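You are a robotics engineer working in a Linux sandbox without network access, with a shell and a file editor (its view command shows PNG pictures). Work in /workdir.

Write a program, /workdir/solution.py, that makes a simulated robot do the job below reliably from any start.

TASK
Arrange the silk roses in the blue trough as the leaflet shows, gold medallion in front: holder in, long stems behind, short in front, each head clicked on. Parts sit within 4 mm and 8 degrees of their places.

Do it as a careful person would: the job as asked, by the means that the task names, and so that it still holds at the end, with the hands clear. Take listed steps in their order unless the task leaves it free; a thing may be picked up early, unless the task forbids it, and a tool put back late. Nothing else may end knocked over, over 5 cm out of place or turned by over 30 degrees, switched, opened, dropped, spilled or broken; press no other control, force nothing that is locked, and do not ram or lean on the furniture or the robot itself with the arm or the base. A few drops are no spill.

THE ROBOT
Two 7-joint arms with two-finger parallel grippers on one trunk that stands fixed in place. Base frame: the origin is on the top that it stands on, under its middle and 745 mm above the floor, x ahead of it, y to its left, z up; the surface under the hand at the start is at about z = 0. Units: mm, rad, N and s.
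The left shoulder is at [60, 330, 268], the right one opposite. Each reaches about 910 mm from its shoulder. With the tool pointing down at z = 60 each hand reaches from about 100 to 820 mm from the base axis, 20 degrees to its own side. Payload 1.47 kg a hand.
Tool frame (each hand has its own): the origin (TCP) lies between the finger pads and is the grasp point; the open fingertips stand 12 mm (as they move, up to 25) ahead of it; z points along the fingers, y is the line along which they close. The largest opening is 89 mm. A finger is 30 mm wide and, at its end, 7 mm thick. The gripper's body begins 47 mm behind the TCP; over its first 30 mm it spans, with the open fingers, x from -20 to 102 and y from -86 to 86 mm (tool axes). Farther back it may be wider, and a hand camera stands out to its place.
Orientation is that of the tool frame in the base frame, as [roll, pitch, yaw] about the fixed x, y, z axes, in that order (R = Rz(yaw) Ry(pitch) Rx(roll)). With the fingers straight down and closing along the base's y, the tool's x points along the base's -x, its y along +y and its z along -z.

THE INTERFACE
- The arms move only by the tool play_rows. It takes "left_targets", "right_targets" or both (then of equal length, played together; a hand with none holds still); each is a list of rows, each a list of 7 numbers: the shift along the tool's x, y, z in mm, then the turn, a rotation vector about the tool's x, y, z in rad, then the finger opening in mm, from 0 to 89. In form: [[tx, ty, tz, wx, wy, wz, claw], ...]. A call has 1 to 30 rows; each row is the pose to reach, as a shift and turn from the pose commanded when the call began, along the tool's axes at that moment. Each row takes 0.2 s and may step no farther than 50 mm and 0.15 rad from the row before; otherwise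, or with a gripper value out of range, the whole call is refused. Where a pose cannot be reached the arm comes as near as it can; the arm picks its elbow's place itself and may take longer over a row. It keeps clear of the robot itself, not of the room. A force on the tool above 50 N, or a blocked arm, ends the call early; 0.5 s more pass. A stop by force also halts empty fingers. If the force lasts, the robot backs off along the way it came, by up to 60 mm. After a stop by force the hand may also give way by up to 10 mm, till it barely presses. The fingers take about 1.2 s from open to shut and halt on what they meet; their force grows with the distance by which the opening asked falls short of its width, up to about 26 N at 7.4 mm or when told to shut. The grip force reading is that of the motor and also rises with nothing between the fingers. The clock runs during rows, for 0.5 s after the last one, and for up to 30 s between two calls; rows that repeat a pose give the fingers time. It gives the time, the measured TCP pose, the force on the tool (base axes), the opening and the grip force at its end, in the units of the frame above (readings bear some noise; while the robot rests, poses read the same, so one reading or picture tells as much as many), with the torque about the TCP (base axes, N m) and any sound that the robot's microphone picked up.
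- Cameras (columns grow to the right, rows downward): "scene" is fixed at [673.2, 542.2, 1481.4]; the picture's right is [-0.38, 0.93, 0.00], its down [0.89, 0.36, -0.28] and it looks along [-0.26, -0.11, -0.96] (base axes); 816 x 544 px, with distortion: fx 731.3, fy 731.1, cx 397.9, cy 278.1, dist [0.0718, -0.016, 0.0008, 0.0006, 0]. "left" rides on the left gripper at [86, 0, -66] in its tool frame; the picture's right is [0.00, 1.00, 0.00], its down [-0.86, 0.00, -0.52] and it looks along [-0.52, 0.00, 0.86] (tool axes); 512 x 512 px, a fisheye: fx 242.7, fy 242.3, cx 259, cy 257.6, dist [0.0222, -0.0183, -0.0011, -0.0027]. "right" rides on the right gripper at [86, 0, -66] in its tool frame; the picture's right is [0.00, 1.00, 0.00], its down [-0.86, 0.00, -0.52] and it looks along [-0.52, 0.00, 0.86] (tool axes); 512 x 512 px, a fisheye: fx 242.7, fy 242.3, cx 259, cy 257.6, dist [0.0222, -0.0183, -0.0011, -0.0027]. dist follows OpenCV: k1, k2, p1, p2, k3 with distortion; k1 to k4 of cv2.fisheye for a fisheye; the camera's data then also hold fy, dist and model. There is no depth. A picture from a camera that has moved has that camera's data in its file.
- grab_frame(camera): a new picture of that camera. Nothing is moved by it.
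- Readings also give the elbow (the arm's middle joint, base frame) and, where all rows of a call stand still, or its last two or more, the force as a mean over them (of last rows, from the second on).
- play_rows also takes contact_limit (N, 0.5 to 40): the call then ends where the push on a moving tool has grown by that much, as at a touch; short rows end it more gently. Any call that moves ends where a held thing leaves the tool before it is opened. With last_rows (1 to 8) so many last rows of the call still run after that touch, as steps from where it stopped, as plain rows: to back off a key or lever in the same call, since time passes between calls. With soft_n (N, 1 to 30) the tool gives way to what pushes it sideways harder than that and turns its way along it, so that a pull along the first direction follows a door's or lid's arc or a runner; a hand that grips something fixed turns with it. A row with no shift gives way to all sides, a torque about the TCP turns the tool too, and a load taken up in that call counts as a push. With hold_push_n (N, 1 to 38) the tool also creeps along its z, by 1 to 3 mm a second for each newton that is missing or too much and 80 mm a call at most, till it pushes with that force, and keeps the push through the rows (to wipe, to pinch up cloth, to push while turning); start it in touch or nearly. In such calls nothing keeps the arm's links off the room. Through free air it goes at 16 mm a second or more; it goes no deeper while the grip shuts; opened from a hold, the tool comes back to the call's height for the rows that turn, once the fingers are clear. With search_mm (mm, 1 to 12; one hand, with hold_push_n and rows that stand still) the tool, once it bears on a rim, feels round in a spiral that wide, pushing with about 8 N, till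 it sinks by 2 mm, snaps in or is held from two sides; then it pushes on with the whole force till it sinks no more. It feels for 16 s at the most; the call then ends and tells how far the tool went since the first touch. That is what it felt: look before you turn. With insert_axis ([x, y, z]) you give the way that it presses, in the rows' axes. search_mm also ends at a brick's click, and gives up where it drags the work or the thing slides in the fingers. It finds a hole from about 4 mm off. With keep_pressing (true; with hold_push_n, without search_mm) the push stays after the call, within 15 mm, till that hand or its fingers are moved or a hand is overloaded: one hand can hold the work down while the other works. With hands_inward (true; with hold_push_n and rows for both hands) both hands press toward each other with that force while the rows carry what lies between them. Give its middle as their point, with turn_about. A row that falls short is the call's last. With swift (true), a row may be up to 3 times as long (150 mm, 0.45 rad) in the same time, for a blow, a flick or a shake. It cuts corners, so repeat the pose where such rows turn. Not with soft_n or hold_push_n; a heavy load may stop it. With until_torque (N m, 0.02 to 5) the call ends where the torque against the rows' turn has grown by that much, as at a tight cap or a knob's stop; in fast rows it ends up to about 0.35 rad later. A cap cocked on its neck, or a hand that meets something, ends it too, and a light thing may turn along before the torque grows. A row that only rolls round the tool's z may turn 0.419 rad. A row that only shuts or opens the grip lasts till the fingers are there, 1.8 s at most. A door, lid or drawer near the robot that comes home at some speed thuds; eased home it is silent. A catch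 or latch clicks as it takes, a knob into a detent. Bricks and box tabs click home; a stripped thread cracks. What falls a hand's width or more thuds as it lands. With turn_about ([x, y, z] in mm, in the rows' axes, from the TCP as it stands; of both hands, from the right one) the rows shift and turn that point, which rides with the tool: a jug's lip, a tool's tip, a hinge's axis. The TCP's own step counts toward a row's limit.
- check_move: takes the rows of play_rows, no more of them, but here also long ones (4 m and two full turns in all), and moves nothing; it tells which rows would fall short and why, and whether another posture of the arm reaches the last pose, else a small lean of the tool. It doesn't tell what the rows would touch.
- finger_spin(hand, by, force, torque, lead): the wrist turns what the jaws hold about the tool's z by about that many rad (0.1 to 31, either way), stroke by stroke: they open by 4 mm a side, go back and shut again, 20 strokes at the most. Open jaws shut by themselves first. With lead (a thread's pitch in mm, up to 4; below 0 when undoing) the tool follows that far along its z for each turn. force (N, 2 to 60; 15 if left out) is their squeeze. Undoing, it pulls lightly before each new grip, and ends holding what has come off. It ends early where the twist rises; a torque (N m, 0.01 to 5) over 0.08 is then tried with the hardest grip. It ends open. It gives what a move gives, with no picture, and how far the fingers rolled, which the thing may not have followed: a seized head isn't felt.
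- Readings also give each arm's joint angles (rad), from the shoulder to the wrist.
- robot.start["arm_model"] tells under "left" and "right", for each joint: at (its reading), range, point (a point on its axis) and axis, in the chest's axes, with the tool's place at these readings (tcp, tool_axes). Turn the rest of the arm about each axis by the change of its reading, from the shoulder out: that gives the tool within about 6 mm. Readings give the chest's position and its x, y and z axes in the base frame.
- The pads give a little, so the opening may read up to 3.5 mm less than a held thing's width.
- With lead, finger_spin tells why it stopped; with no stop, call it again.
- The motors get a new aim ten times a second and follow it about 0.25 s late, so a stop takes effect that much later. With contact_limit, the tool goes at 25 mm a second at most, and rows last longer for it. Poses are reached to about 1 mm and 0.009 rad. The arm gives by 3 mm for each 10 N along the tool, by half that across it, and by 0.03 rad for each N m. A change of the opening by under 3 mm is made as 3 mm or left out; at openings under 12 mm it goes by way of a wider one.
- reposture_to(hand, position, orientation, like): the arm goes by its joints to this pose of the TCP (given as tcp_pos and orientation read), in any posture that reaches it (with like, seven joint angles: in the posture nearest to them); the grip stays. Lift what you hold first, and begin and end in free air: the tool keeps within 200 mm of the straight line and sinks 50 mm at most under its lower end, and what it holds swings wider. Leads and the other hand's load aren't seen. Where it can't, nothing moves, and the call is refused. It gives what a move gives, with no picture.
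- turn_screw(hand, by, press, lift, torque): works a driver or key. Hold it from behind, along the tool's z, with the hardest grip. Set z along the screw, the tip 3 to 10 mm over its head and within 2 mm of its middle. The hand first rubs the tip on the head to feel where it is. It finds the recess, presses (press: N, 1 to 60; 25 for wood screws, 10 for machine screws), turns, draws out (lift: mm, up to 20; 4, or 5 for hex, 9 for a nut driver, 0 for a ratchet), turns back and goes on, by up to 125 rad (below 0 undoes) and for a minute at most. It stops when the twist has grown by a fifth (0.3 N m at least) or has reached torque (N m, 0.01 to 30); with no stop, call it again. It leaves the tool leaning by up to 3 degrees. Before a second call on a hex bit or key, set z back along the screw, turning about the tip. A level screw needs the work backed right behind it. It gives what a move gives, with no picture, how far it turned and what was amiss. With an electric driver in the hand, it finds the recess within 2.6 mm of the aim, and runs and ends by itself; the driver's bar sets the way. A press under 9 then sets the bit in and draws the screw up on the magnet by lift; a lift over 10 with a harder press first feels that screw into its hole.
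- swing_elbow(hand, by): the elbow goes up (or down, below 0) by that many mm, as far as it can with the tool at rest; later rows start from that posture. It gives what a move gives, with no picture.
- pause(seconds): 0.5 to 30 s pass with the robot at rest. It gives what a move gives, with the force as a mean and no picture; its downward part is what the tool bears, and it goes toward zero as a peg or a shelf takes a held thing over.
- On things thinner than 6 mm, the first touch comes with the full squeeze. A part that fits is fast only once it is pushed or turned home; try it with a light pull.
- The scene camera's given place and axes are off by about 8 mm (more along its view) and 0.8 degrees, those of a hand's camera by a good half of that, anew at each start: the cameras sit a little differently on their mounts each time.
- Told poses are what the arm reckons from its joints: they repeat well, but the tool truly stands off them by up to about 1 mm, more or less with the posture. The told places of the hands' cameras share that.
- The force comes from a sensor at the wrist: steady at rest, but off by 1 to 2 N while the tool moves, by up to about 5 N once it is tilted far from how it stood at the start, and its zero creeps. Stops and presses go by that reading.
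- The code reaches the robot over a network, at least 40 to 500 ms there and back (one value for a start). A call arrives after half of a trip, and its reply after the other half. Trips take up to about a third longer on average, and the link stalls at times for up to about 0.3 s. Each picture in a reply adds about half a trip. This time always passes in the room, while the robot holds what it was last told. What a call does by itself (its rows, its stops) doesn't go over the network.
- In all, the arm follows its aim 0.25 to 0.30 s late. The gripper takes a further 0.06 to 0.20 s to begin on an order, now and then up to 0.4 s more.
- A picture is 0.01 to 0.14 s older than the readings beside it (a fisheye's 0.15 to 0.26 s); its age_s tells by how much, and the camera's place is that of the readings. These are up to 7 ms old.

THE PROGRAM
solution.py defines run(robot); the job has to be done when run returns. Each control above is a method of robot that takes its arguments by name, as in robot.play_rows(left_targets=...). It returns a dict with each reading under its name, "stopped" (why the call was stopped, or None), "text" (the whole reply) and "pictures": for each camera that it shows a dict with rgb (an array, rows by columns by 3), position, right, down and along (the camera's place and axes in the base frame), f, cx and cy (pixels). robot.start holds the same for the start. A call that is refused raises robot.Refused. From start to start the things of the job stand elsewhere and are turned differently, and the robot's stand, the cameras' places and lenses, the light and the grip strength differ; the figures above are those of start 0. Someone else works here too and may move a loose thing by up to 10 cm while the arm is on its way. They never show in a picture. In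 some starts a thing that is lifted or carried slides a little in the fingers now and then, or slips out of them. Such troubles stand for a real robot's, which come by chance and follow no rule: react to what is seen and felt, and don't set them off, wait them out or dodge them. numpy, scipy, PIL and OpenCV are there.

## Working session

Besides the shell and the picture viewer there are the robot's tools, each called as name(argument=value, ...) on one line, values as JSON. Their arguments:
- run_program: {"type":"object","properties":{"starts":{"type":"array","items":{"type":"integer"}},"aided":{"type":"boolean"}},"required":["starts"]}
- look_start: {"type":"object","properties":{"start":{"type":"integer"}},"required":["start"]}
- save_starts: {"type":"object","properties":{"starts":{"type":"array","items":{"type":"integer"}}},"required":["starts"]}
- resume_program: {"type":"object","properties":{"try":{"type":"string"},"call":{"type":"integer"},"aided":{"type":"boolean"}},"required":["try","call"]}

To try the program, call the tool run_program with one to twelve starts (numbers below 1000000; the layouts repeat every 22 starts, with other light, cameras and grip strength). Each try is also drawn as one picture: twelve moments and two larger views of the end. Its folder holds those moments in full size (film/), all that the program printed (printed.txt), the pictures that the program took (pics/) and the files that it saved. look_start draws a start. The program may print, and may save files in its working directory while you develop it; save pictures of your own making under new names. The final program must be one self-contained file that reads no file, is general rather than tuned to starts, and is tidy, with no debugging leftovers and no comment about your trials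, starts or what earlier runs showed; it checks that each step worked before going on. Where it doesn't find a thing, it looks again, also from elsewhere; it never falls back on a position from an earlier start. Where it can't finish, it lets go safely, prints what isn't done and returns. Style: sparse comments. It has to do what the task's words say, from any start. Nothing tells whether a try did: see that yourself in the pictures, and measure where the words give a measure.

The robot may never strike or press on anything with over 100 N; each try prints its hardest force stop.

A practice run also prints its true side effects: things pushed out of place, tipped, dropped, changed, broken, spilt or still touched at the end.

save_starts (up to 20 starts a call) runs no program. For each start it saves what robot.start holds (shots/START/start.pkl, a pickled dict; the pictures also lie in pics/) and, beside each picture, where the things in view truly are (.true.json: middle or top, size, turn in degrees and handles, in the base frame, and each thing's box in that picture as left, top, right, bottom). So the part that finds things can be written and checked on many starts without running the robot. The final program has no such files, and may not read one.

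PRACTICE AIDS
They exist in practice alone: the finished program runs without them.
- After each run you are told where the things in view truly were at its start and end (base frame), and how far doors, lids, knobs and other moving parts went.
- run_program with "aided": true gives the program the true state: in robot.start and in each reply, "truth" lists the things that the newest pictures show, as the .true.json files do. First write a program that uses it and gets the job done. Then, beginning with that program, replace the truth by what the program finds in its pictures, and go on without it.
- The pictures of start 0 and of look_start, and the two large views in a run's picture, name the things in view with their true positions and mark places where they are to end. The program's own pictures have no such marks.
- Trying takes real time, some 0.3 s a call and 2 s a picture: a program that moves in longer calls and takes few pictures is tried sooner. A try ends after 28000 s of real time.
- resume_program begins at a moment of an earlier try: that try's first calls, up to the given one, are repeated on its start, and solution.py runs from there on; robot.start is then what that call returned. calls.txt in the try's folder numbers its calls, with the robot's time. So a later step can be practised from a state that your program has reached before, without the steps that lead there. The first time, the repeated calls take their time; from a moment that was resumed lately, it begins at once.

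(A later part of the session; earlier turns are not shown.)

```bash
cd /workdir; cat dev/job.py
```

```text
# Holes are numbered as in HOLES; the odd ones are in the back row, away from the medallion.
STEMS = {3: "long", 5: "long", 1: "long", 2: "short", 4: "short", 0: "short"}
HEADS = {0: "pink", 2: "yellow", 4: "pink", 1: "white", 3: "red", 5: "white"}
GRASP = {"long": 119.0, "short": 92.0}
ASKEW = math.radians(20)
CRUISE = 275.0
LENS = np.array([86.0, 0.0, -66.0])
STATIONS = (0, 217, 1.3), (1, 217, -1.4), (1, 165, 1.4), (2, 165, 0), (2, 217, 1.3), (0, 165, -1.3)


def hand(claw):
    """Boxes (low and high corner, in the tool's axes) round the fingers, links, body, camera and wrist."""
    half = np.array([[[-16, claw / 2 - 9, -330], [16, claw / 2 + 16, 26]], [[-9, 0, -330], [9, 58 + claw / 3, -25]],
                     [[-26, 0, -330], [32, 55, -47]], [[30, 0, -330], [114, 25, -62]],
                     [[-55, 0, -330], [55, 55, -115]]])
    return np.vstack([half, half * [1, -1, 1]])


def around(step, turns):
    """Offsets in a plane, from the middle outward."""
    grid = box(*[np.arange(-turns, turns + 1)] * 2, [0]) @ [[1, 0, 0], [0.5, 0.87, 0], [0, 0, 0]]
    offsets = [step * p for p in grid if np.linalg.norm(p) < turns + 0.1]
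    return sorted(offsets, key=lambda p: math.hypot(p[0], 1.1 * p[1]))


def stem_grips(stem):
    """Tool poses that bring the fingertips' lowest edge to a fallen stem's axis. The first one lets it be stood up."""
    others = itertools.product((0, 0.25, -0.25, 0.45, -0.45), (0, 0.35, -0.35, 0.7, -0.7),
                               (83, 24, LENGTH[stem.kind] - 14, 9), (0, PI))
    for roll, lean, along, side in ((0, np.clip(stem.lean - 0.6, 0, 1), 83, PI), *others):
        R = spin(bearing(stem.R[:, 2])) @ Rot.from_euler("yx", [lean, roll]).as_matrix() @ down(side)
        grasp = stem.point([0, 0, along])
        if R[2, 0] > -0.4 and 15 * abs(roll) < max(grasp[2] - BOARD - 2, 1):
            yield grasp - R @ [np.clip(-45 * R[2, 0], -15, 15), 0, 26], R


def head_grips(head):
    """Tool poses across a fallen head's rim; those that close in its plane and point along its axis come first."""
    axis, poses = head.R[:, 2], []
    for lean, turn in itertools.product((1.1, SIDE[0], 0.6, 0.3, 0), np.arange(12) * PI / 6):
        R = tipped(bearing(axis) + turn, lean) @ down(PI)
        p = head.p - 12 * R[:, 2]
        p[2] += max(BOARD + 3 - (p + R @ [-15, 0, 23])[2], 0)
        if abs(axis @ R[:, 1]) < 0.45:
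            poses += [(p, R), (p + 8 * UP, R)]
    return sorted(poses, key=lambda pose: 5 * abs(axis @ pose[1][:, 1]) + axis @ pose[1][:, 2])


class Job:
    def __init__(self, robot):
        self.robot, self.arm = robot, Arm(robot, "left")
        self.mount = np.zeros(6)
        self.board = self.grid = self.trough = self.holder = self.view = None
        self.held = self.width = self.taken = None
        self.stems, self.heads, self.loose, self.sockets = {}, {}, [], []
        self.chosen, self.gripped = [], []
        self.filled = self.upset = self.firm = False
        self.surveys = 0
        self.troubles = Trouble, robot.Refused, ValueError, cv2.error

    # Moving and looking

    def look(self):
        return View(self.robot.grab_frame(camera="left")["pictures"]["left"], self.arm, self.mount)

    def postures(self, p, R):
        return [q for q in self.arm.chain.postures(p, R) if q[5] * self.arm.wrist > 0]

    def reaches(self, p, R):
        return bool(self.postures(p, R))

    def strain(self, p, heading):
        """How far the last joint is turned at this pose."""
        return min((abs(q[6]) for q in self.postures(p, down(heading))), default=PI)

    def obstacles(self):
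        handle = Thing("handle", self.trough.p, self.trough.R)
        return np.vstack([thing.cloud() for thing in (*self.loose, *self.placed(), *self.sockets, self.trough, handle)])

    def clear(self, p, R, heights=(0,), margin=5):
        """Whether the hand keeps off all known things, at this pose raised by each of the heights."""
        points, boxes = ((self.obstacles() - p) @ R)[:, None], hand(1.4 * self.width if self.held else self.arm.claw)
        return not any((abs(points - z * R[2] - boxes.mean(1)) < np.ptp(boxes, axis=1) / 2 + margin).all(2).any()
                       for z in heights)

    def room(self, p, R, margin=5):
        """Whether the hand can come straight down to this pose. It chooses the wrist's posture for that."""
        forearm = (p - 330 * R[:, 2] - self.board.p) @ self.board.R[:, 1]
        if forearm < 205 - margin and self.clear(p, R, range(7, 170, 20), margin):
            for _ in range(2):
                if self.reaches(p, R) and self.reaches(at(p, CRUISE), R):
                    return True
                self.arm.wrist *= -1
        return False

    def rise(self, z=CRUISE, gently=0):
        if gently:
            self.arm.shift(gently * UP, step=6)
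        for _ in range(3):
            if self.arm.p[2] < z - 5:
                self.arm.shift((z - self.arm.p[2]) * UP, step=25)
        if self.held:
            self.holding()

    def fly(self, *poses):
        """Go over the things to the first of these poses that is in reach."""
        for p, R in sorted(poses, key=lambda pose: not self.reaches(*pose)):
            if self.arm.travel(p, R):
                return
            if self.held:
                self.holding()
            if self.arm.stopped:
                raise Trouble("the arm met something on its way")
        raise Trouble("a place is out of reach")

    def hover(self, p, headings, ahead=0.0):
        """Fly to one of these headings, with the point ahead of the TCP at p."""
        self.fly(*[(p - ahead * way(a), down(a)) for a in headings])

    def ease(self, p, R=None, step=8, limit=4):
        if not self.arm.move(p, R, step=step, contact_limit=limit):
            raise Trouble("the hand touched something")

    def spot_board(self):
        """Find the work board from high up. Its y axis points back toward the arm."""
        chain, views = self.arm.chain, []
        self.rise(360)
        self.surveys += 1
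        for turn in (0.3, -0.2, -0.7):
            self.hover(at(chain.shoulder + (300 + 30 * self.surveys) * way(turn), 360), (PI, 2.5, 3.8))
            views.append(self.look())
        grid = Grid(Thing("table", at(chain.shoulder + 300 * way(0), 0)), 1400, 1600, 8)
        board = find_outline(views, grid, "board", (760, 320, BOARD))
        if board is None:
            raise Trouble("the board isn't seen")
        self.board = board.moved(0, spin(PI * (board.R[:, 1] @ (board.p - chain.shoulder) > 0)), board.p)
        self.grid, chain.ahead = Grid(self.board, 1000, 420, 2), -self.board.R[:, 1]

    def survey(self, reach=340):
        """Pictures along a zigzag over the board, from other places each time."""
        self.rise()
        self.surveys += 1
        xs, y = np.linspace(-reach, reach, round(reach / 75) + 1 + self.surveys % 2), 20 * ((self.surveys + 1) % 3) - 50
        views = []
        for k, x in enumerate(xs[::-1] if (self.arm.p - self.board.p) @ self.board.R[:, 0] > 0 else xs):
            p = self.board.point([x, y + 30 * (-1) ** k, CRUISE])
            self.hover(p, self.board.yaw + PI / 2 + np.array([0, -0.65, 0.65]))
            views.append(self.look())
        return views

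    def lengthwise(self, thing):
        return thing.yaw % PI + np.array([0, PI])

    def nearer_first(self, headings):
        return sorted(headings, key=lambda a: abs(wrap(a - self.arm.yaw)))

    def place(self, hole):
        return at(self.trough.point(HOLES[hole]), TOP)

    def placed(self):
        return [thing.on(self.trough) for thing in (*self.stems.values(), *self.heads.values())]

    def in_hand(self):
        return [self.held.on(self.arm)] if self.held else []

    def refit_trough(self, views, trough, blurs=(3, 1)):
        things = [thing.on(trough) for thing in (*self.stems.values(), *self.heads.values())] + self.in_hand()
        cover = "filled trough" if self.filled else "trough"
        return fit(without(views, things), cover, trough, (9, 9, 0, 0, 0, 0.2), blurs=blurs)

    def track(self):
        """Find the trough again from where the hand is. True if it is where it was."""
        self.view = self.look()
        seen = self.refit_trough([self.view], self.trough)
        if seen.share > 0.8 and np.abs(seen.point(HOLES) - self.trough.point(HOLES)).max() < 3.5:
            return True
        seen = self.refit_trough([self.view], seen, (5, 2, 1))
        self.trough = seen if seen.share > 0.8 else self.spot_trough(self.survey(200))
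        return False

    def approach(self, go):
        """Make a move that depends on the trough's place, till the trough is found where it was."""
        for _ in range(4):
            go()
            if self.held:
                self.holding()
            if self.track():
                return
        raise Trouble("the trough doesn't stay put")

    def spot_trough(self, views):
        seen = find_outline(views, self.grid, "trough", (210, 105, 82))
        if seen is None:
            raise Trouble("the trough isn't seen")
        if self.trough and seen.R[:, 0] @ self.trough.R[:, 0] < 0:
            seen = seen.moved(0, spin(PI), seen.p)
        return self.refit_trough(nearest(views, seen.p, 2), seen, (5, 2, 1))

    def tool_pose(self, target):
        """The pose of the tool that brings the held thing to target."""
        R = target.R @ self.held.R.T
        return target.p - R @ self.held.p, R

    def take(self, thing, width):
        self.arm.grip(0)
        if abs(self.arm.gap - width) > 3.5:
            self.arm.grip(min(89, width + 25))
            raise Trouble(f"the grip missed ({thing.kind})")
        held, pads = thing.seen_from(self.arm), np.array([1, 0, 1])
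        self.held = Thing(held.kind, held.p * pads, turning(held.R[:, 2], held.R[:, 2] * pads) @ held.R)
        self.width, self.taken = width, Thing("tool", self.arm.p, self.arm.R)

    def lift(self, z=CRUISE):
        """Raise what was gripped. If it is caught, a light and steady pull eases it out."""
        arm = self.arm
        free, rest = arm.p[2] + 22, arm.force[2]
        arm.shift(25 * UP, step=6, contact_limit=5)
        for _ in range(40):
            if arm.p[2] > free:
                return self.rise(z)
            arm.shift(np.clip(3 - 0.3 * (rest - arm.force[2]), 0, 3) * UP, settle=12)
        self.release(self.width + 12)
        raise Trouble("it is caught")

    def holding(self):
        if self.arm.gap < 0.6 * self.width:
            kind, self.held = self.held.kind, None
            raise Trouble(f"it slipped out of the fingers ({kind})")

    def release(self, claw):
        self.arm.grip(claw)
        self.held = None

    def lower(self):
        """Lower the held thing onto the board, let go and rise."""
        arm = self.arm
        lowest = self.held.on(arm).cloud()[:, 2].min()
        if arm.shift((BOARD + 20 - lowest) * UP, step=12, contact_limit=3):
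            arm.shift(-36 * UP, step=2, contact_limit=2)
        self.release(min(89, self.width + 20))
        self.rise(gently=40)

    def laying(self, p, heading):
        """How the held thing may come to lie at p, and the tool's poses to leave it there and to take it again."""
        thing = self.held.on(self.arm)
        if thing.kind in LENGTH:
            laid = lying(at(p, BOARD + 9), way(heading), [thing.kind])[1]
            turned = Thing(thing.kind, laid.p, spin(heading - bearing(thing.R[:, 2])) @ thing.R)
            return laid, self.tool_pose(turned), next(stem_grips(laid))
        laid, aslant = Thing(thing.kind, at(p, SIDE[1]), tipped(heading, SIDE[0])), math.atan2(*-self.held.R[::2, 2])
        R = tipped(heading + PI * (aslant < -0.1), np.clip(-aslant, -0.45, 1.1)) @ down(PI)
        return laid, (laid.p - R @ self.held.p, R), head_grips(laid)[0]

    def lay_down(self):
        """Lay the held thing on another, free part of the board, where there is room to take it again."""
        taken = np.vstack([self.obstacles(), self.held.on(self.taken).middle()])[:, :2]
        length, gap = (LENGTH[self.held.kind], 35) if self.held.kind in LENGTH else (0, 55)
        places = self.board.point(box((0, 45, -45, 90, -90, 150, -150), (-100, -70, -125), [0]))
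        for p, a in itertools.product(places, self.board.yaw + PI / 4 * np.array([0, 4, 1, 3, 5, 7, 2, 6])):
            laid, tool, again = self.laying(p, a)
            ends = laid.point(np.outer((0, 0.5, 1), length * UP))[:, None, :2]
            if np.linalg.norm(taken - ends, axis=2).min() > gap and self.room(*again, 12) and self.room(*tool):
                self.fly((at(tool[0], CRUISE), tool[1]))
                self.lower()
                return laid
        raise Trouble("there is no free place on the board")

    def set_down(self):
        """Put a stem on a free place, a head or the holder back where it was taken."""
        self.rise(CRUISE + 30)
        if self.held.kind in LENGTH:
            return self.lay_down()
        p, R = self.taken.p, self.taken.R
        self.fly((at(p, CRUISE), R))
        self.ease(p + 25 * UP, R, step=20)
        self.arm.move(p - 2 * UP, R, step=2, contact_limit=3)
        self.release(self.width + 22)

    def inspect(self, thing):
        """Pictures of a fallen thing from three sides."""
        middle, views = thing.middle(), []
        for turn in (0.5, 2.6, 4.7):
            self.rise()
            self.hover(at(middle, CRUISE), bearing(thing.R[:, 2]) + turn + np.array([0, 0.4, -0.4]))
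            for z in np.arange(middle[2] + 100, CRUISE, 25):
                if self.clear(at(middle, z - 5), self.arm.R, range(0, 140, 20)):
                    self.ease(at(middle, z), step=20)
                    break
            views.append(self.look())
        return views

    def reach_down(self, grips, ahead):
        """Come down to just over the first grip that has room. Grips count as tried by a point ahead of the TCP."""
        for margin, (p, R) in itertools.product((5, 0), grips):
            if all(span(p + ahead * R[:, 2], tried) > 8 for tried in self.gripped) and self.room(p, R, margin):
                break
        else:
            raise Trouble("there is no room for the hand")
        self.gripped.append(p + ahead * R[:, 2])
        self.rise()
        self.fly((at(p, CRUISE), R))
        self.ease(p + 45 * UP, R, step=15)
        self.ease(p + 14 * UP, R, step=8)
        return p, R

    # Trough and holder

    def prepare(self):
        """Find trough and holder, calibrate the camera on the holder's holes, and find the front."""
        self.arm.grip(89)
        self.spot_board()
        self.arm.wrist = -1
        views = self.survey()
        self.holder = self.spot_holder(views)
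        for _ in range(4):
            sights = []
            for k, z, aside in STATIONS:
                heading = bearing(self.holder.p - self.arm.chain.shoulder) + 1.1 + 2 * k
                self.hover(at(self.holder.p - 70 * way(heading + aside), z), heading + np.array([0, 0.4, -0.4]))
                view = self.look()
< truncated lines 321-518 >
....firm else self.held.p - LENS, True
                foot = self.held.p + ray * (TOP - foot[2]) / (arm.R @ ray)[2]
                self.held = Thing(kind, foot, turning(self.held.R[:, 2], self.pinch() - foot) @ self.held.R)
            level = self.held.on(arm).p[2] + 2.5
            arm.shift(2.5 * UP)
        return False

    def put_stem(self, hole, turn=0):
        """Put the held stem into a hole, its leaves turned by so much from the trough's length."""
        def over(goal, z):
            return self.tool_pose(Thing(self.held.kind, at(goal, z), self.trough.R @ spin(turn)))

        self.approach(lambda: self.fly(over(self.place(hole), 200)))
        goal = self.spot_hole(self.view, hole)
        # Held aslant, the stem shows its pitch badly in a picture, so the grip is trusted at first.
        self.firm = self.held.R[2, 2] > -0.95
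        for rings, sag in ((1, 12), (2, 3), (3, 3)):
            for _ in range(2):
                self.ease(*over(goal, TOP + 28), step=12)
                before, goal = self.held, self.sight(hole, sag)
                if np.linalg.norm(before.p - self.held.p) < 2:
                    break
            if self.peck(hole, goal, self.trough.yaw + turn, rings):
                return
        raise Trouble("the stem doesn't go into its hole")

    def measure(self, view, hole, *turns):
        """The stem in a hole as a view shows it, tried with these turns; None if it isn't seen there."""
        stem = self.stems[hole].on(self.trough)
        things = [thing for thing in self.placed() if span(thing.p, stem.p) > 10] + self.in_hand()
        view.hide([part for thing in things for part in thing.parts()], 2)
        guesses = [stem.moved(0, spin(turn), stem.p) for turn in turns]
        seen = max((fit([view], "stem on holder", guess, (2, 2, 0, 0, 0, 0.3)) for guess in guesses),
                   key=lambda seen: seen.gain)
        return seen if seen.share > 0.5 and span(seen.p, stem.p) < 9 else None

    def check_stem(self, hole):
        """Look down on a stem in its hole, and turn it if its leaves don't run along the trough."""
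        arm = self.arm
        for turns in (3, 2, 1, 0):
            self.rise(225)
            arm.move(at(self.place(hole), 225) - LENS[0] * way(arm.yaw))
            stem = self.measure(self.look(), hole, 0, PI / 3, -PI / 3)
            if stem is None:
                del self.stems[hole]
                raise Trouble("the stem isn't in its hole")
            self.stems[hole] = stem.seen_from(self.trough)
            error = wrap(self.trough.yaw - stem.yaw, PI)
            if not turns or abs(error) < 0.075:
                return
            above, headings = at(stem.p, 225), self.lengthwise(self.trough) - np.sign(error) * ASKEW - error
            self.hover(above, sorted(headings, key=lambda a: max(self.strain(above, a), self.strain(above, a + error))))
            self.ease(at(stem.p, FLOOR + GRASP[stem.kind]))
            arm.grip(0)
            arm.move(arm.p, down(arm.yaw + error), contact_limit=6)
            arm.grip(24)

    def study_fallen(self, stem):
        grid = Grid(Thing("board", at(stem.middle(), 0)), 200, 200, 2)
        found = find_fallen(self.inspect(stem), grid, self.trough, self.loose + self.placed(), [stem.kind], [stem])
        if not found or found[0].share < 0.65:
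            raise Trouble("the stem isn't where it was")
        return found[0]

    def grip_fallen(self, stem):
        p, R = self.reach_down(stem_grips(stem), 26)
        self.arm.move(p - 9 * UP, R, step=2, contact_limit=3)
        if self.arm.p[2] > p[2] - 1.5:
            raise Trouble("the fingers don't get down beside the stem")
        self.take(stem, 8)
        self.gripped = []
        self.lift(CRUISE + 30)

    def stand_up(self, stem, hole):
        """Take a fallen stem aslant, if need be after moving it to a free place, and put it in with a tilted hand."""
        for _ in range(3):
            self.arm.grip(16)
            self.grip_fallen(self.study_fallen(stem))
            if self.held.R[2, 2] < -0.7:
                for turn in sorted(np.arange(16) * PI / 8, key=lambda a: abs(wrap(a, PI))):
                    upright = Thing(stem.kind, at(self.place(hole), FLOOR), self.trough.R @ spin(turn))
                    if self.room(*self.tool_pose(upright)):
                        self.put_stem(hole, turn)
                        self.rise()
                        self.arm.wrist = -1
                        return self.hover(at(upright.p, CRUISE), self.lengthwise(self.trough), LENS[0])
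                raise Trouble("there is no room for the hand at the hole")
            stem = self.lay_down()
        raise Trouble("the stem can't be taken so that it will stand up")

    def tries(self, thing):
        return sum(span(thing.middle(), p) < 20 for p in self.chosen)

    def choose(self, kind):
        """The next thing of a kind: what lies on the trough comes first, what lies or has failed before comes last."""
        if not any(thing.kind == kind for thing in self.loose):
            self.take_stock()
        things = [thing for thing in self.loose if thing.kind == kind]
        if not things:
            raise Trouble("none is seen")
        thing = min(things, key=lambda thing: (
            not within(self.trough, thing.middle(), 0), self.tries(thing), thing.lean > 0.1,
            span(thing.p, self.trough.p)))
        self.chosen.append(thing.middle())
        self.loose.remove(thing)
        return thing

    def plant(self, hole):
        stem = self.choose(STEMS[hole])
        if stem.lean > 0.1 or within(self.trough, stem.p, 15) or self.tries(stem) > 2:
            self.upset = True
            self.stand_up(stem, hole)
        else:
            self.pick_stem(stem, hole)
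            self.put_stem(hole)
        self.check_stem(hole)

    def take_stock(self):
        self.arm.grip(89)
        views, grid, self.loose = self.survey(), Grid(self.board, 760, 300, 2), []
        for colour in sorted(set(HEADS.values())):
            wanted = sum(HEADS[hole] == colour and hole not in self.heads for hole in HEADS)
            heads = find_heads(views, grid, self.trough, colour)
            if len(heads) < wanted:
                heads += [head for head in sorted(find_heads(views, grid, self.trough, colour, True), key=self.tries)
                          if all(span(head.p, other.p) > 40 for other in heads)]
            self.loose += heads[:wanted]
        self.loose += find_standing(views, self.grid, self.trough)
        known = self.loose + self.placed()
        missing = [kind for kind in LENGTH for _ in range(3 - sum(thing.kind == kind for thing in known))]
        if missing:
            self.loose += find_fallen(views, self.grid, self.trough, known, sorted(set(missing)))[:len(missing)]

    # Heads

    def pick_head(self, head):
        arm = self.arm
        self.rise()
        arm.claw = 70
        heading = min(head.yaw + np.array([0, 0.7, -0.7, PI / 2, PI]), key=lambda a: (
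            not self.clear(head.p + 5 * UP, down(a)), not self.reaches(at(head.p, 240), down(a))))
        self.hover(at(head.p, CRUISE), [heading])
        for z in (140, 100):
            self.ease(at(head.p, z), down(heading), step=20)
            view, before = self.look(), head
            head = fit([view], head.kind, head, (9, 9, 0, 0, 0, 0), blurs=(5, 2, 1))
            if head.share < 0.8 or shade(view, head) != head.kind:
                raise Trouble("the head isn't where it was")
        if span(before.p, head.p) > 4:
            raise Trouble("the head has moved")
        self.ease(head.p + 5 * UP, down(heading))
        self.take(head, 48.5)
        if head.p[2] > 46:
            self.sockets.append(Thing("pin", at(head.p, BOARD)))
        self.lift()

    def fetch_head(self, head):
        """Take a head that may have fallen. It is set down as upright as the wrist allows, till it stands."""
        for _ in range(6):
            self.arm.grip(66)
            head = fit_head(without(self.inspect(head), [*self.loose, *self.placed(), self.trough]), head)
            if head.share < 0.6:
                raise Trouble("the head isn't where it was")
            if head.lean < 0.1:
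                return self.pick_head(Thing(head.kind, head.p, self.board.R))
            self.ease(*self.reach_down(head_grips(head), -60), step=3)
            self.take(head, 48.5)
            self.gripped = []
            self.lift()
            head = self.lay_down()
        raise Trouble("the head doesn't stand up")

    def put_head(self, hole):
        arm, kind = self.arm, self.held.kind
        seat = FLOOR + LENGTH[STEMS[hole]] + 21
        self.approach(lambda: self.hover(at(self.stems[hole].on(self.trough).p, CRUISE),
                                         self.trough.yaw + self.held.yaw + np.array([0, PI, 0.7, -0.7])))
        goal, R = (self.measure(self.view, hole, 0) or self.stems[hole].on(self.trough)).p, arm.R.copy()
        upright = lambda p, z: Thing(kind, at(p, z), down(bearing(R[:, 0])) @ self.held.R)
        outward = at(goal - arm.chain.shoulder, 0) / span(goal, arm.chain.shoulder)
        self.ease(*self.tool_pose(upright(goal, seat + 22)), step=12)
        level, highest = seat + 18, seat + 8
        for offset in around(1.7, 1) + around(1.7, 3):
            self.aim(upright(goal + R @ offset, level))
            arm.shift((seat - 6 - level) * UP, step=2.5, contact_limit=3)
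            self.holding()
            z = self.held.on(arm).p[2]
            highest = max(highest, z)
            if z < highest - 2:
                arm.shift(-9 * (UP + 0.3 * outward), step=2, contact_limit=17)
                if "snap" in arm.text:
                    arm.move(*self.tool_pose(upright(self.place(hole), self.held.on(arm).p[2] + 0.5)), contact_limit=8)
                    self.release(64)
                    self.heads[hole] = Thing(kind, at(self.place(hole), seat + 2.5)).seen_from(self.trough)
                    return
            level = highest + 3
            arm.shift((level - self.held.on(arm).p[2]) * UP)
        raise Trouble("the head doesn't click on")

    def spot_head(self, views, hole):
        head = self.heads[hole].on(self.trough)
        others = [self.heads[other].on(self.trough) for other in self.heads if other != hole]
        seen = fit(without(views, others), head.kind, head, (4, 4, 0, 0, 0, 0))
        if seen.share < 0.6 or span(seen.p, head.p) > 10:
            del self.heads[hole]
            raise Trouble(f"the {head.kind} head isn't on its stem")
        return seen

    def crown(self, hole):
        (self.fetch_head if self.upset else self.pick_head)(self.choose(HEADS[hole]))
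        self.put_head(hole)
        self.rise(self.arm.p[2] + 55)
        self.spot_head([self.look()], hole)

    def straighten(self):
        """Look the roses over from two sides, and draw those that lean upright with the fingertips."""
        arm = self.arm
        for rounds in (3, 2, 1, 0):
            self.rise(330)
            arm.grip(0)
            views = []
            for heading in self.nearer_first(self.lengthwise(self.trough)):
                self.hover(at(self.trough.p, 330), heading + np.array([0, 0.4, -0.4]), LENS[0])
                views.append(self.look())
            heads = {hole: self.spot_head(views, hole) for hole in list(self.heads)}
            offsets = {hole: at(head.p - self.place(hole), 0) for hole, head in heads.items()}
            common = np.clip(np.median([np.zeros(3), *offsets.values()], 0), -1.5, 1.5)
            leaning = [hole for hole, offset in offsets.items()
                       if max(span(offset, common), np.linalg.norm(offset) - 1) > (3.2 if rounds else 4)]
            if not leaning:
                return
            for hole in leaning if rounds else []:
                top = heads[hole].p + 35.5 * UP
                self.ease(at(top, CRUISE), step=20)
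                self.ease(top + 8 * UP)
                arm.shift(-14 * UP, step=1, contact_limit=1.5)
                arm.shift(common - offsets[hole] - UP, step=1.5)
                self.rise(gently=10)
        raise Trouble("a rose still leans")

    # The whole job

    def attempt(self, name, step, done=lambda: False, tries=4):
        for _ in range(tries):
            try:
                step()
                return True
            except self.troubles as trouble:
                print(f"{name}: {trouble}")
                self.recover()
                self.loose, self.arm.wrist, self.upset = [], -1, True
                if done():
                    return True
        return False

    def recover(self):
        for let_go in (self.set_down, self.set_down, self.lower):
            try:
                if self.held:
                    let_go()
                return self.rise()
            except self.troubles as trouble:
                print(f"letting go: {trouble}")

    def recheck(self, hole):
        self.rise()
        self.arm.grip(24)
        self.hover(at(self.place(hole), CRUISE), self.nearer_first(self.lengthwise(self.trough)), LENS[0])
        self.check_stem(hole)

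    def plant_all(self):
        for tries in (6, 4):
            for hole, kind in STEMS.items():
                if hole not in self.stems:
                    self.attempt(f"{kind} stem", lambda: self.plant(hole), lambda: hole in self.stems, tries)
            for hole in list(self.stems) if self.upset else []:
                self.attempt("checking a stem", lambda: self.recheck(hole), lambda: hole not in self.stems, 2)
            self.upset = False

    def crown_all(self):
        self.loose = []
        for last, (hole, colour) in itertools.product((False, True), HEADS.items()):
            # A back head waits for the one before it, as it would be in the fingers' way.
            if hole in self.stems and hole not in self.heads and (last or hole % 2 == 0 or hole - 1 in self.heads):
                self.attempt(f"{colour} head", lambda: self.crown(hole))
        if not self.attempt("looking the roses over", self.straighten, tries=2):
            print("not done: the roses may lean")

    def park_right(self):
        right = Arm(self.robot, "right")
        if right.p[1] > -250:
            right.move(at(right.p, max(right.p[2], 330)))
            right.move(np.array([480, -380, 380]), down(PI / 2), step=40)

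    def run(self):
        self.park_right()
        if (self.attempt("finding the trough", self.prepare) and self.attempt("holder", self.put_holder)
                and self.attempt("holder's seat", self.check_holder)):
            self.plant_all()
            self.crown_all()
        else:
            print("not done: holder")
        for wanted, done, name in ((STEMS, self.stems, "stem"), (HEADS, self.heads, "head")):
            for hole in sorted(set(wanted) - set(done)):
                print(f"not done: {wanted[hole]} {name} in place {hole}")
        self.rise(330)


def run(robot):
    Job(robot).run()
```

```bash
cd /workdir; ls runs/067_start671 runs/067_start671/film | head -50; cat dev/judge.py; cat dev/build.sh; ls dev shots | head -120
```

```text
runs/067_start671:
calls.txt
film
film.png
pics
printed.txt
solution.py

runs/067_start671/film:
00_0s.png
01_42s.png
02_67s.png
03_106s.png
04_151s.png
05_188s.png
06_260s.png
07_327s.png
08_451s.png
09_624s.png
10_696s.png
11_773s.png
"""Judge the end truth pasted from run_program (stdin) or found in the run folder."""
import sys,re,glob,numpy as np
def judge(name,line):
    T=[(m[1].strip(),np.array([float(x) for x in m[2].split(',')]),float(m[3])) for m in re.finditer(r'([a-z ]+?) middle \[(.*?)\], turned (\S+) degrees',line.split('):',1)[1])]
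    tr=[t for t in T if 'trough' in t[0]][0]; a=np.radians(tr[2]); R=np.array([[np.cos(a),np.sin(a)],[-np.sin(a),np.cos(a)]])
    loc=lambda t:R@(t[1][:2]-tr[1][:2]); ok=True; out=[]
    h=[t for t in T if 'holder' in t[0]][0]; d=np.linalg.norm(loc(h)); out.append('holder %.1f z%d'%(d,h[1][2])); ok&=d<=4 and abs(h[1][2]-70)<2
    for key in ('rose stem','silk'):
        e=[]
        for x in (-66,0,66):
            for y in (28,-28):
                c=[t for t in T if key in t[0] and np.linalg.norm(loc(t)-[x,y])<15]
                if not c: e.append('--'); ok=False; continue
                t=c[0]; z={('rose stem',28):108,('rose stem',-28):91,('silk',28):185,('silk',-28):150}[key,y]
                col={(0,28):'red',(0,-28):'yellow'}.get((x,y),'white' if y>0 else 'pink') if key=='silk' else ('long' if y>0 else 'short')
                dy=(t[2]-tr[2]+90)%180-90; d=np.linalg.norm(loc(t)-[x,y])
                ok&=d<=4 and abs(t[1][2]-z)<=1 and col in t[0] and (key=='silk' or abs(dy)<=8)
                e.append('%.1f'%d+('/y%d'%dy if abs(dy)>4 else '')+('/Z%d'%(t[1][2]-z) if abs(t[1][2]-z)>1 else '')+('' if col in t[0] else '/WRONG'))
        out.append(' '.join(e))
    print(name,'OK ' if ok else 'BAD',' | '.join(out))
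for run in sys.argv[1:]:
    for d in sorted(glob.glob(f'runs/{run}*')):
        L=[l for f in glob.glob(d+'/*.txt') for l in open(f) if l.startswith('truly, at the end')]
        if L: judge(d,L[0])
        else: print(d,'no truth text')
if len(sys.argv)==1:
    for k,l in enumerate(sys.stdin):
        if 'middle' in l: judge(k,l if '):' in l else '):'+l)
cd /workdir
{ cat dev/motion.py; echo; echo; cat dev/vision.py; echo; echo; cat dev/job.py; for f in "$@"; do cat dev/$f.py; done; } > solution.py
python -c "import solution" && wc -l solution.py
dev:
a1.py
a2.py
a3.py
a4.py
a5.py
a6.py
a7.py
a8.py
a9.py
aid.py
aid2_body.py
b1.py
b2.py
b3.py
b4.py
build.sh
c3.npy
cam.py
data.py
dbg.py
drop.py
e1.py
e10.py
e11.py
e12.py
e2.py
e3.py
e4.py
e5.py
e6.py
e7.py
e8.py
e9.py
edit.py
final.py
final_v1.txt
hd.py
hdrop.py
hold.py
hprobe.py
hs.sh
job.py
job_v1.bak
job_v2.bak
job_v3.bak
job_v4.bak
judge.py
kin.py
lay.py
lean.py
mont.py
motion.py
motion_v1.bak
motion_v2.bak
mounts.pkl
off.py
pecks.sh
pk.py
pk2.py
pk3.py
rec.sh
res.py
show.sh
solution_v3.bak
t1.py
t10.py
t11.py
t2.py
t3.py
t4.py
t5.py
t6.py
t7.py
t8.py
t9.py
tmp.py
u1.py
u10.py
u2.py
u3.py
u4.py
u5.py
u6.py
u7.py
u8.py
u9.py
vis0.py
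vision.py
vision_v1.bak
vision_v2.bak
vision_v3.bak
vision_v4.bak
vl.py
w1.py
w10.py
w11.py
w12.py
w13.py
w14.py
w15.py
w16.py
w2.py
w3.py
w4.py
w5.py
w6.py
w7.py
w8.py
w9.py
x1.py
x2.py
x3.py
x4.py
x5.py
x6.py
x7.py
x8.py
x9.py
xlib.py
```

```bash
cd /workdir; sed -n 318,522p dev/job.py
```

```text
                heading = bearing(self.holder.p - self.arm.chain.shoulder) + 1.1 + 2 * k
                self.hover(at(self.holder.p - 70 * way(heading + aside), z), heading + np.array([0, 0.4, -0.4]))
                view = self.look()
                match = match_holes(view, TOP - 27, 0.15)
                if match:
                    sights.append((view, *match))
                    self.holder = match[0]
            if len(sights) > 4:
                mount, self.holder, error = calibrate(sights)
                if error < 0.5:
                    break
            else:
                self.holder = self.spot_holder(self.survey())
        else:
            raise Trouble("the camera couldn't be calibrated")
        self.mount = mount
        self.trough = self.spot_trough([view.place(mount) for view in views])
        self.overlook()
        self.find_front()

    def find_front(self):
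        """Look at the trough's far side: it bears the medallion, or it is plain blue and is the back."""
        if self.trough.R[:, 1] @ (self.trough.p - self.arm.chain.shoulder) > 0:
            self.trough = self.trough.moved(0, spin(PI), self.trough.p)
        middle, plain = self.trough.point(box(np.arange(-6, 7, 2), [-52], np.arange(54, 67, 2))), 0
        headings = self.trough.yaw - PI / 2 + np.array([0, 0.5, -0.5, 1, -1])
        for aside in (0, 50, -50, 90, -90):
            self.hover(self.trough.point([aside, -150, 215]), headings, LENS[0])
            view = self.look()
            gold, blue = (np.nan_to_num(view.sample(COVER[cover](view), middle)).mean() for cover in ("gold", "trough"))
            if gold > 0.3:
                return
            plain += blue > 0.6
            if plain == 2:
                self.trough = self.trough.moved(0, spin(PI), self.trough.p)
                return
        raise Trouble("the medallion isn't seen")

    def spot_holder(self, views):
        matches = [(span(view.p, match[0].p), match[0]) for view in views
                   for match in [match_holes(view, TOP - 27, 0.15)] if match]
        if not matches:
            raise Trouble("the holder isn't seen")
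        return min(matches, key=lambda match: match[0])[1]

    def overlook(self):
        """Measure the empty trough from straight above."""
        self.rise(215)
        self.approach(lambda: self.hover(at(self.trough.p, 215), self.lengthwise(self.trough), 60))
        self.trough = self.refit_trough([self.view], self.trough)

    def pick_holder(self):
        arm = self.arm
        arm.grip(89)
        self.overlook()
        for _ in range(6):
            self.hover(at(self.holder.p, 215), self.lengthwise(self.holder))
            before = self.holder
            self.ease(at(before.p, 150), step=20)
            match = match_holes(self.look(), TOP - 27, 0.04)
            self.holder = match[0] if match else self.spot_holder(self.survey())
            if match and span(before.p, self.holder.p) < 1.5:
                break
            self.rise(215)
        else:
            raise Trouble("the holder doesn't stay put")
        heading = arm.yaw + wrap(self.holder.yaw - arm.yaw, PI)
        arm.claw = 40
        self.ease(at(self.holder.p, 115), down(heading), step=15)
        self.ease(at(self.holder.p, 81), down(heading))
        self.take(Thing("holder", self.holder.p, spin(heading)), 10)
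        self.lift(228)

    def put_holder(self):
        arm = self.arm
        self.pick_holder()
        for _ in range(2):
            self.track()
            self.hover(at(self.trough.p, 228), self.nearer_first(self.lengthwise(self.trough)))
            level = lambda p, z: Thing("holder", at(p, z), spin(arm.yaw + wrap(self.trough.yaw - arm.yaw, PI)))
            for z in (150, 135):
                self.holding()
                seen = fit([self.look()], "holder", self.held.on(arm), (3, 1, 5, 0.01, 0.03, 0.05), arm.R, arm.p)
                self.held = seen.seen_from(arm)
                arm.move(*self.tool_pose(level(self.trough.p, z)), step=10, contact_limit=5)
            for offset in around(2.2, 1):
                self.aim(level(self.trough.p + offset, 135), 5)
                if arm.shift(-16 * UP, step=3, contact_limit=5):
                    arm.shift(-46 * UP, step=5, contact_limit=6)
                self.holding()
                if self.held.on(arm).p[2] < TOP + 15:
                    self.release(40)
                    self.filled = True
                    return self.rise(215)
                arm.shift((135 - self.held.on(arm).p[2]) * UP, step=8)
            self.rise(228)
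            self.hover(at(self.holder.p, 228), self.lengthwise(self.holder))
        raise Trouble("the holder doesn't go into the trough")

    def check_holder(self):
        self.arm.grip(89)
        for turn in (0, 1, -1):
            self.approach(lambda: self.hover(at(self.trough.p, 215), self.lengthwise(self.trough) + turn, 40))
            match = match_holes(self.view, TOP, 0.025)
            if match and span(match[0].p, self.trough.p) < 6:
                return
        raise Trouble("the holder doesn't sit in the trough")

    # Stems

    def pick_stem(self, stem, hole):
        arm, length = self.arm, LENGTH[stem.kind]
        goal, foot = self.place(hole), stem.p[2]
        self.rise()
        facing = stem.yaw + PI * (way(stem.yaw) @ way(self.board.yaw + 1) < 0)
        self.hover(at(stem.p, 230), facing + np.array([0.8, 0.8 + PI, -0.8, PI - 0.8]))
        arm.grip(24)
        views = [self.look()]
        stem = self.study(views, stem)

        def merit(a):
            pick, put = down(stem.yaw + a), down(self.trough.yaw + a)
            return (not self.clear(at(stem.p, foot + GRASP[stem.kind]), pick),
                    not (self.reaches(at(goal, 310), put) and self.reaches(at(stem.p, 230), pick)))

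        heading = stem.yaw + min((ASKEW, PI - ASKEW, -ASKEW, PI + ASKEW), key=merit)
        self.hover(at(stem.p, 230), [heading])
        self.ease(at(stem.p, foot + length + 42), down(heading), step=15)
        views.append(self.look())
        seen = self.study(views, stem)
        if span(seen.p, stem.p) > 4 or seen.kind != stem.kind:
            raise Trouble("the stem has moved")
        heading += wrap(seen.yaw - stem.yaw, PI)
        self.ease(at(seen.p, seen.p[2] + length + 30), down(heading))
        self.ease(at(seen.p, seen.p[2] + GRASP[stem.kind]), down(heading))
        self.take(Thing(seen.kind, seen.p, seen.R), 8)
        self.sockets.append(Thing("socket", at(seen.p, BOARD)))
        self.lift(GRASP[stem.kind] + 160)

    def study(self, views, stem):
        """A standing stem's length, place and heading, from close by."""
        guesses = [Thing(kind, stem.p, spin(stem.yaw + turn), stem.sunk) for kind in LENGTH for turn in (0, PI)]
        doubt = (4, 4, 0.5 * len(views) - 0.5, 0, 0, 0.3)
        seen = max((fit(views, "stem", guess, doubt) for guess in guesses), key=lambda seen: seen.gain)
        if seen.share < 0.75:
            raise Trouble("the stem isn't where it was")
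        return seen

    def spot_hole(self, view, hole):
        spots = [spot for spot in view.hit(view.holes(), TOP) if span(spot, self.place(hole)) < 7]
        return spots[0] if spots else self.place(hole)

    def pinch(self):
        """Where the pads hold the stem, in the tool's axes."""
        return self.held.point([0, 0, (15 * UP - self.held.p) @ self.held.R[:, 2]])

    def sight(self, hole, sag):
        """Measure the held stem and the hole under it in one picture. A firm grip is trusted up to so much sag."""
        arm, view = self.arm, self.look()
        self.holding()
        spot = self.spot_hole(view, hole)
        view.hide([part for thing in self.placed() for part in thing.parts()], 2)
        view.hide([arm.p + box((-16, 16), (-9, 9), (-25, 28)) @ arm.R.T, spot + ring(5, 0)], 1)
        stem, pivot = self.held.on(arm), arm.p + arm.R @ self.pinch()
        axes = np.column_stack([np.cross(stem.R[:, 2], arm.R[:, 1]), arm.R[:, 1], -stem.R[:, 2]])
        seen = fit([view], "stem on holder", stem, (0.5, 0.4, 2, 0.012, 0.03, 0.2), axes, pivot, (2, 1))
        self.firm = self.firm and (stem.p - seen.p) @ axes[:, 0] < sag
        if self.firm:
            seen = fit([view], "stem on holder", stem, (0, 0.4, 2, 0.012, 0, 0.2), axes, pivot, (2, 1))
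        self.held = Thing(stem.kind, seen.p, seen.R @ spin(stem.yaw - seen.yaw)).seen_from(arm)
        return spot

    def aim(self, target, limit=3):
        """Bring the held thing to target, closing the gap that the first move leaves."""
        p, R = self.tool_pose(target)
        for _ in range(3):
            moved = self.arm.move(p, R, step=8, settle=1, contact_limit=limit)
            if not moved or span(self.held.on(self.arm).p, target.p) < 0.25:
                break

    def peck(self, hole, goal, yaw, rings):
        """Try the held stem at goal and round about it till it sinks in, and let go. False if it doesn't."""
        arm, kind = self.arm, self.held.kind
        level, touched = TOP + 7, False
        for offset in [np.zeros(3)] + around(0.9, rings):
            self.aim(Thing(kind, at(goal + spin(arm.yaw) @ offset, level), spin(yaw)))
            arm.shift((TOP - 8 - level) * UP, step=2, contact_limit=2.5)
            if not arm.stopped:
                arm.shift((FLOOR - 7 - self.held.on(arm).p[2]) * UP, step=5, contact_limit=4)
            self.holding()
            foot = self.held.on(arm).p
            if foot[2] < TOP - 12:
                # The holder has some play in the trough; the stem draws it to the middle.
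                arm.shift(self.place(hole) - goal, contact_limit=5)
                self.release(24)
                stem = Thing(kind, at(self.place(hole), FLOOR), spin(yaw), TOP - FLOOR)
                self.stems[hole] = stem.seen_from(self.trough)
                return True
            if not touched or foot[2] > TOP + 0.5:
                # The touch tells how far along the stem, or else along the line of sight, the foot is.
                ray, touched = self.held.R[:, 2] if self.firm else self.held.p - LENS, True
                foot = self.held.p + ray * (TOP - foot[2]) / (arm.R @ ray)[2]
                self.held = Thing(kind, foot, turning(self.held.R[:, 2], self.pinch() - foot) @ self.held.R)
            level = self.held.on(arm).p[2] + 2.5
            arm.shift(2.5 * UP)
```

```bash
cd /workdir; cat dev/motion.py
```

```text
"""Arrange the silk roses in the blue trough with the left arm and its camera. Units: mm, rad, N."""
import copy
import itertools
import math

import cv2
import numpy as np
from scipy.optimize import least_squares
from scipy.spatial.transform import Rotation as Rot

PI = math.pi
UP = np.array([0.0, 0.0, 1.0])


def wrap(a, period=2 * PI):
    return (a + period / 2) % period - period / 2


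def way(a):
    return np.array([math.cos(a), math.sin(a), 0.0])


def at(p, z):
    return np.array([p[0], p[1], z], float)


def span(a, b):
    return math.hypot(a[0] - b[0], a[1] - b[1])


def down(yaw):
    """Tool axes with the fingers straight down and the camera's side toward yaw."""
    return np.column_stack([way(yaw), way(yaw - PI / 2), -UP])


def turning(a, b):
    """The shortest turn from direction a to direction b."""
    axis = np.cross(a, b)
    return Rot.from_rotvec(axis / max(np.linalg.norm(axis), 1e-9) * math.atan2(np.linalg.norm(axis), a @ b)).as_matrix()


def bearing(d):
    return math.atan2(d[1], d[0])


class Trouble(Exception):
    pass


class Chain:
    """Kinematics of one arm, used to keep its elbow out of the room behind the robot."""

    def __init__(self, start, side):
        model, chest = start["arm_model"][side], np.array(start["chest position"])
        self.zero, self.limits = np.array(model["at"]), np.array(model["range"])
        self.points, self.tcp = np.array(model["point"]) + chest, np.array(model["tcp"]) + chest
        self.axes = np.array([a / np.linalg.norm(a) for a in np.array(model["axis"])])
        self.tool = np.array(model["tool_axes"]).T
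        self.shoulder, self.ahead = self.points[0], way(0)

    def forward(self, q):
        R, t, points, axes = np.eye(3), np.zeros(3), [], []
        turns = Rot.from_rotvec(self.axes * (q - self.zero)[:, None]).as_matrix()
        for p, a, turn in zip(self.points, self.axes, turns):
            points.append(R @ p + t)
            axes.append(R @ a)
            t, R = t + R @ (p - turn @ p), R @ turn
        return R @ self.tcp + t, R @ self.tool, np.array(points), np.array(axes)

    def solve(self, p, R, q):
        """Joint angles near q for a pose; None if there are none. The wrist rolls only for a tilted tool."""
        for _ in range(40):
            here, turned, points, axes = self.forward(q)
            error = np.r_[p - here, 300 * Rot.from_matrix(R @ turned.T).as_rotvec()]
            if np.linalg.norm(error) < 0.5:
                q = np.r_[q[:6], wrap(q[6])]
                room = np.minimum(q - self.limits[:, 0], self.limits[:, 1] - q)
                return q if room.min() > 0.05 and room[6] > 0.15 and q[3] > 0.6 else None
            J = np.vstack([np.cross(axes, here - points).T, 300 * axes.T])
            J[:, 4 if R[2, 2] < -0.98 else 2] = 0
            step = J.T @ np.linalg.solve(J @ J.T + 25 * np.eye(6), error)
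            q = q + step / max(1.0, np.abs(step).max() / 0.3)
        return None

    def postures(self, p, R):
        """Postures for a pose that keep the camera off the robot's columns and the elbow forward."""
        if min(span(p + 90 * R[:, 0], column) for column in ((0, 0), self.shoulder)) < 110:
            return []
        outward = bearing(p - self.shoulder)
        roll = bearing(R[:, 0]) - outward
        found = []
        for q5, q6, q7 in ((2.95, -1.2, roll - PI), (0.0, 1.2, roll)):
            for lean in (-0.35, 0.35):
                q = self.solve(p, R, np.array([-outward, lean, 0.0, 2.1, q5, q6, q7]))
                if q is not None and abs(q[2]) < 1.9:
                    found.append(q)
        return [q for q in found if ((self.forward(q)[2][2:4] - self.shoulder) @ self.ahead).min() > -175]

    def lowest(self, q0, q1):
        return min(self.forward(q0 + t * (q1 - q0))[0][2] for t in np.linspace(0, 1, 11))


class Arm:
    def __init__(self, robot, side):
        self.robot, self.side = robot, side
        self.chain = Chain(robot.start, side)
        self.read(robot.start)
        self.claw, self.wrist = 89.0, np.sign(self.q[5])

    def read(self, reply):
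        get = lambda key: np.array(reply[f"{self.side}_{key}"], float)
        self.p, self.q, self.force = get("tcp_pos"), get("joint angles"), get("ft_force")
        self.R = Rot.from_euler("xyz", get("orientation")).as_matrix()
        self.yaw = bearing(self.R[:, 0])
        self.gap, self.text, self.stopped = float(get("finger_gap")), reply["text"], reply["stopped"]

    def play(self, rows, **options):
        rows = [[float(v) for v in row] + [float(self.claw)] for row in rows]
        self.read(self.robot.play_rows(**{f"{self.side}_targets": rows}, **options))

    def shift(self, d, turn=(0, 0, 0), step=30, settle=0, **options):
        """Straight move by d (base axes). True if nothing stopped it."""
        d, turn = self.R.T @ np.asarray(d, float), np.asarray(turn, float)
        n = min(30 - settle, math.ceil(max(np.linalg.norm(d) / step, np.linalg.norm(turn) / 0.14, 1)))
        self.play([np.r_[d, turn] * min(k / n, 1) for k in range(1, n + settle + 1)], **options)
        return not self.stopped and "out of reach" not in self.text

    def move(self, p, R=None, **options):
        R = down(self.yaw) if R is None else R
        return self.shift(p - self.p, Rot.from_matrix(self.R.T @ R).as_rotvec(), **options)

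    def grip(self, claw):
        self.claw = claw
        self.play([np.zeros(6)] * 2)

    def swing(self, q, floor, splits=3):
        """Go by the joints to posture q, in shorter hops where one would dip or is refused."""
        p, R = self.chain.forward(q)[:2]
        if not splits or self.chain.lowest(self.q, q) > floor - 12:
            try:
                self.read(self.robot.reposture_to(
                    hand=self.side, position=p.tolist(), like=q.tolist(),
                    orientation=Rot.from_matrix(R).as_euler("xyz").tolist()))
                return not self.stopped and np.linalg.norm(self.p - p) < 15
            except self.robot.Refused:
                if not splits:
                    return False
        half = (self.q + q) / 2
        p, R = self.chain.forward(half)[:2]
        raised = self.chain.solve(at(p, max(p[2], floor)), R, half)
        return self.swing(half if raised is None else raised, floor, splits - 1) and self.swing(q, floor, splits - 1)

    def travel(self, p, R):
        """Go through free air to a pose, in a posture that keeps the elbow clear."""
        floor = min(self.p[2], p[2])
        cost = lambda q: (q[5] * self.wrist < 0, np.abs(q - self.q)[:4].max())
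        for q in sorted(self.chain.postures(p, R), key=cost):
            if (q[5] * self.q[5] > 0 or self.turn_wrist()) and self.swing(q, floor):
                return True
            if self.stopped:
                break
        return False

    def turn_wrist(self):
        """Turn the wrist over, in the free air ahead. Turned over, it lets the elbow stay farther forward."""
        chain = self.chain
        options = chain.postures(chain.shoulder + 350 * chain.ahead + 60 * UP, down(bearing(chain.ahead) + PI / 2))
        for sign in (np.sign(self.q[5]), -np.sign(self.q[5])):
            q = min((q for q in options if q[5] * sign > 0), key=lambda q: np.abs(q - self.q)[:4].max())
            if not self.swing(q, min(self.p[2], 280)):
                return False
        return True
```

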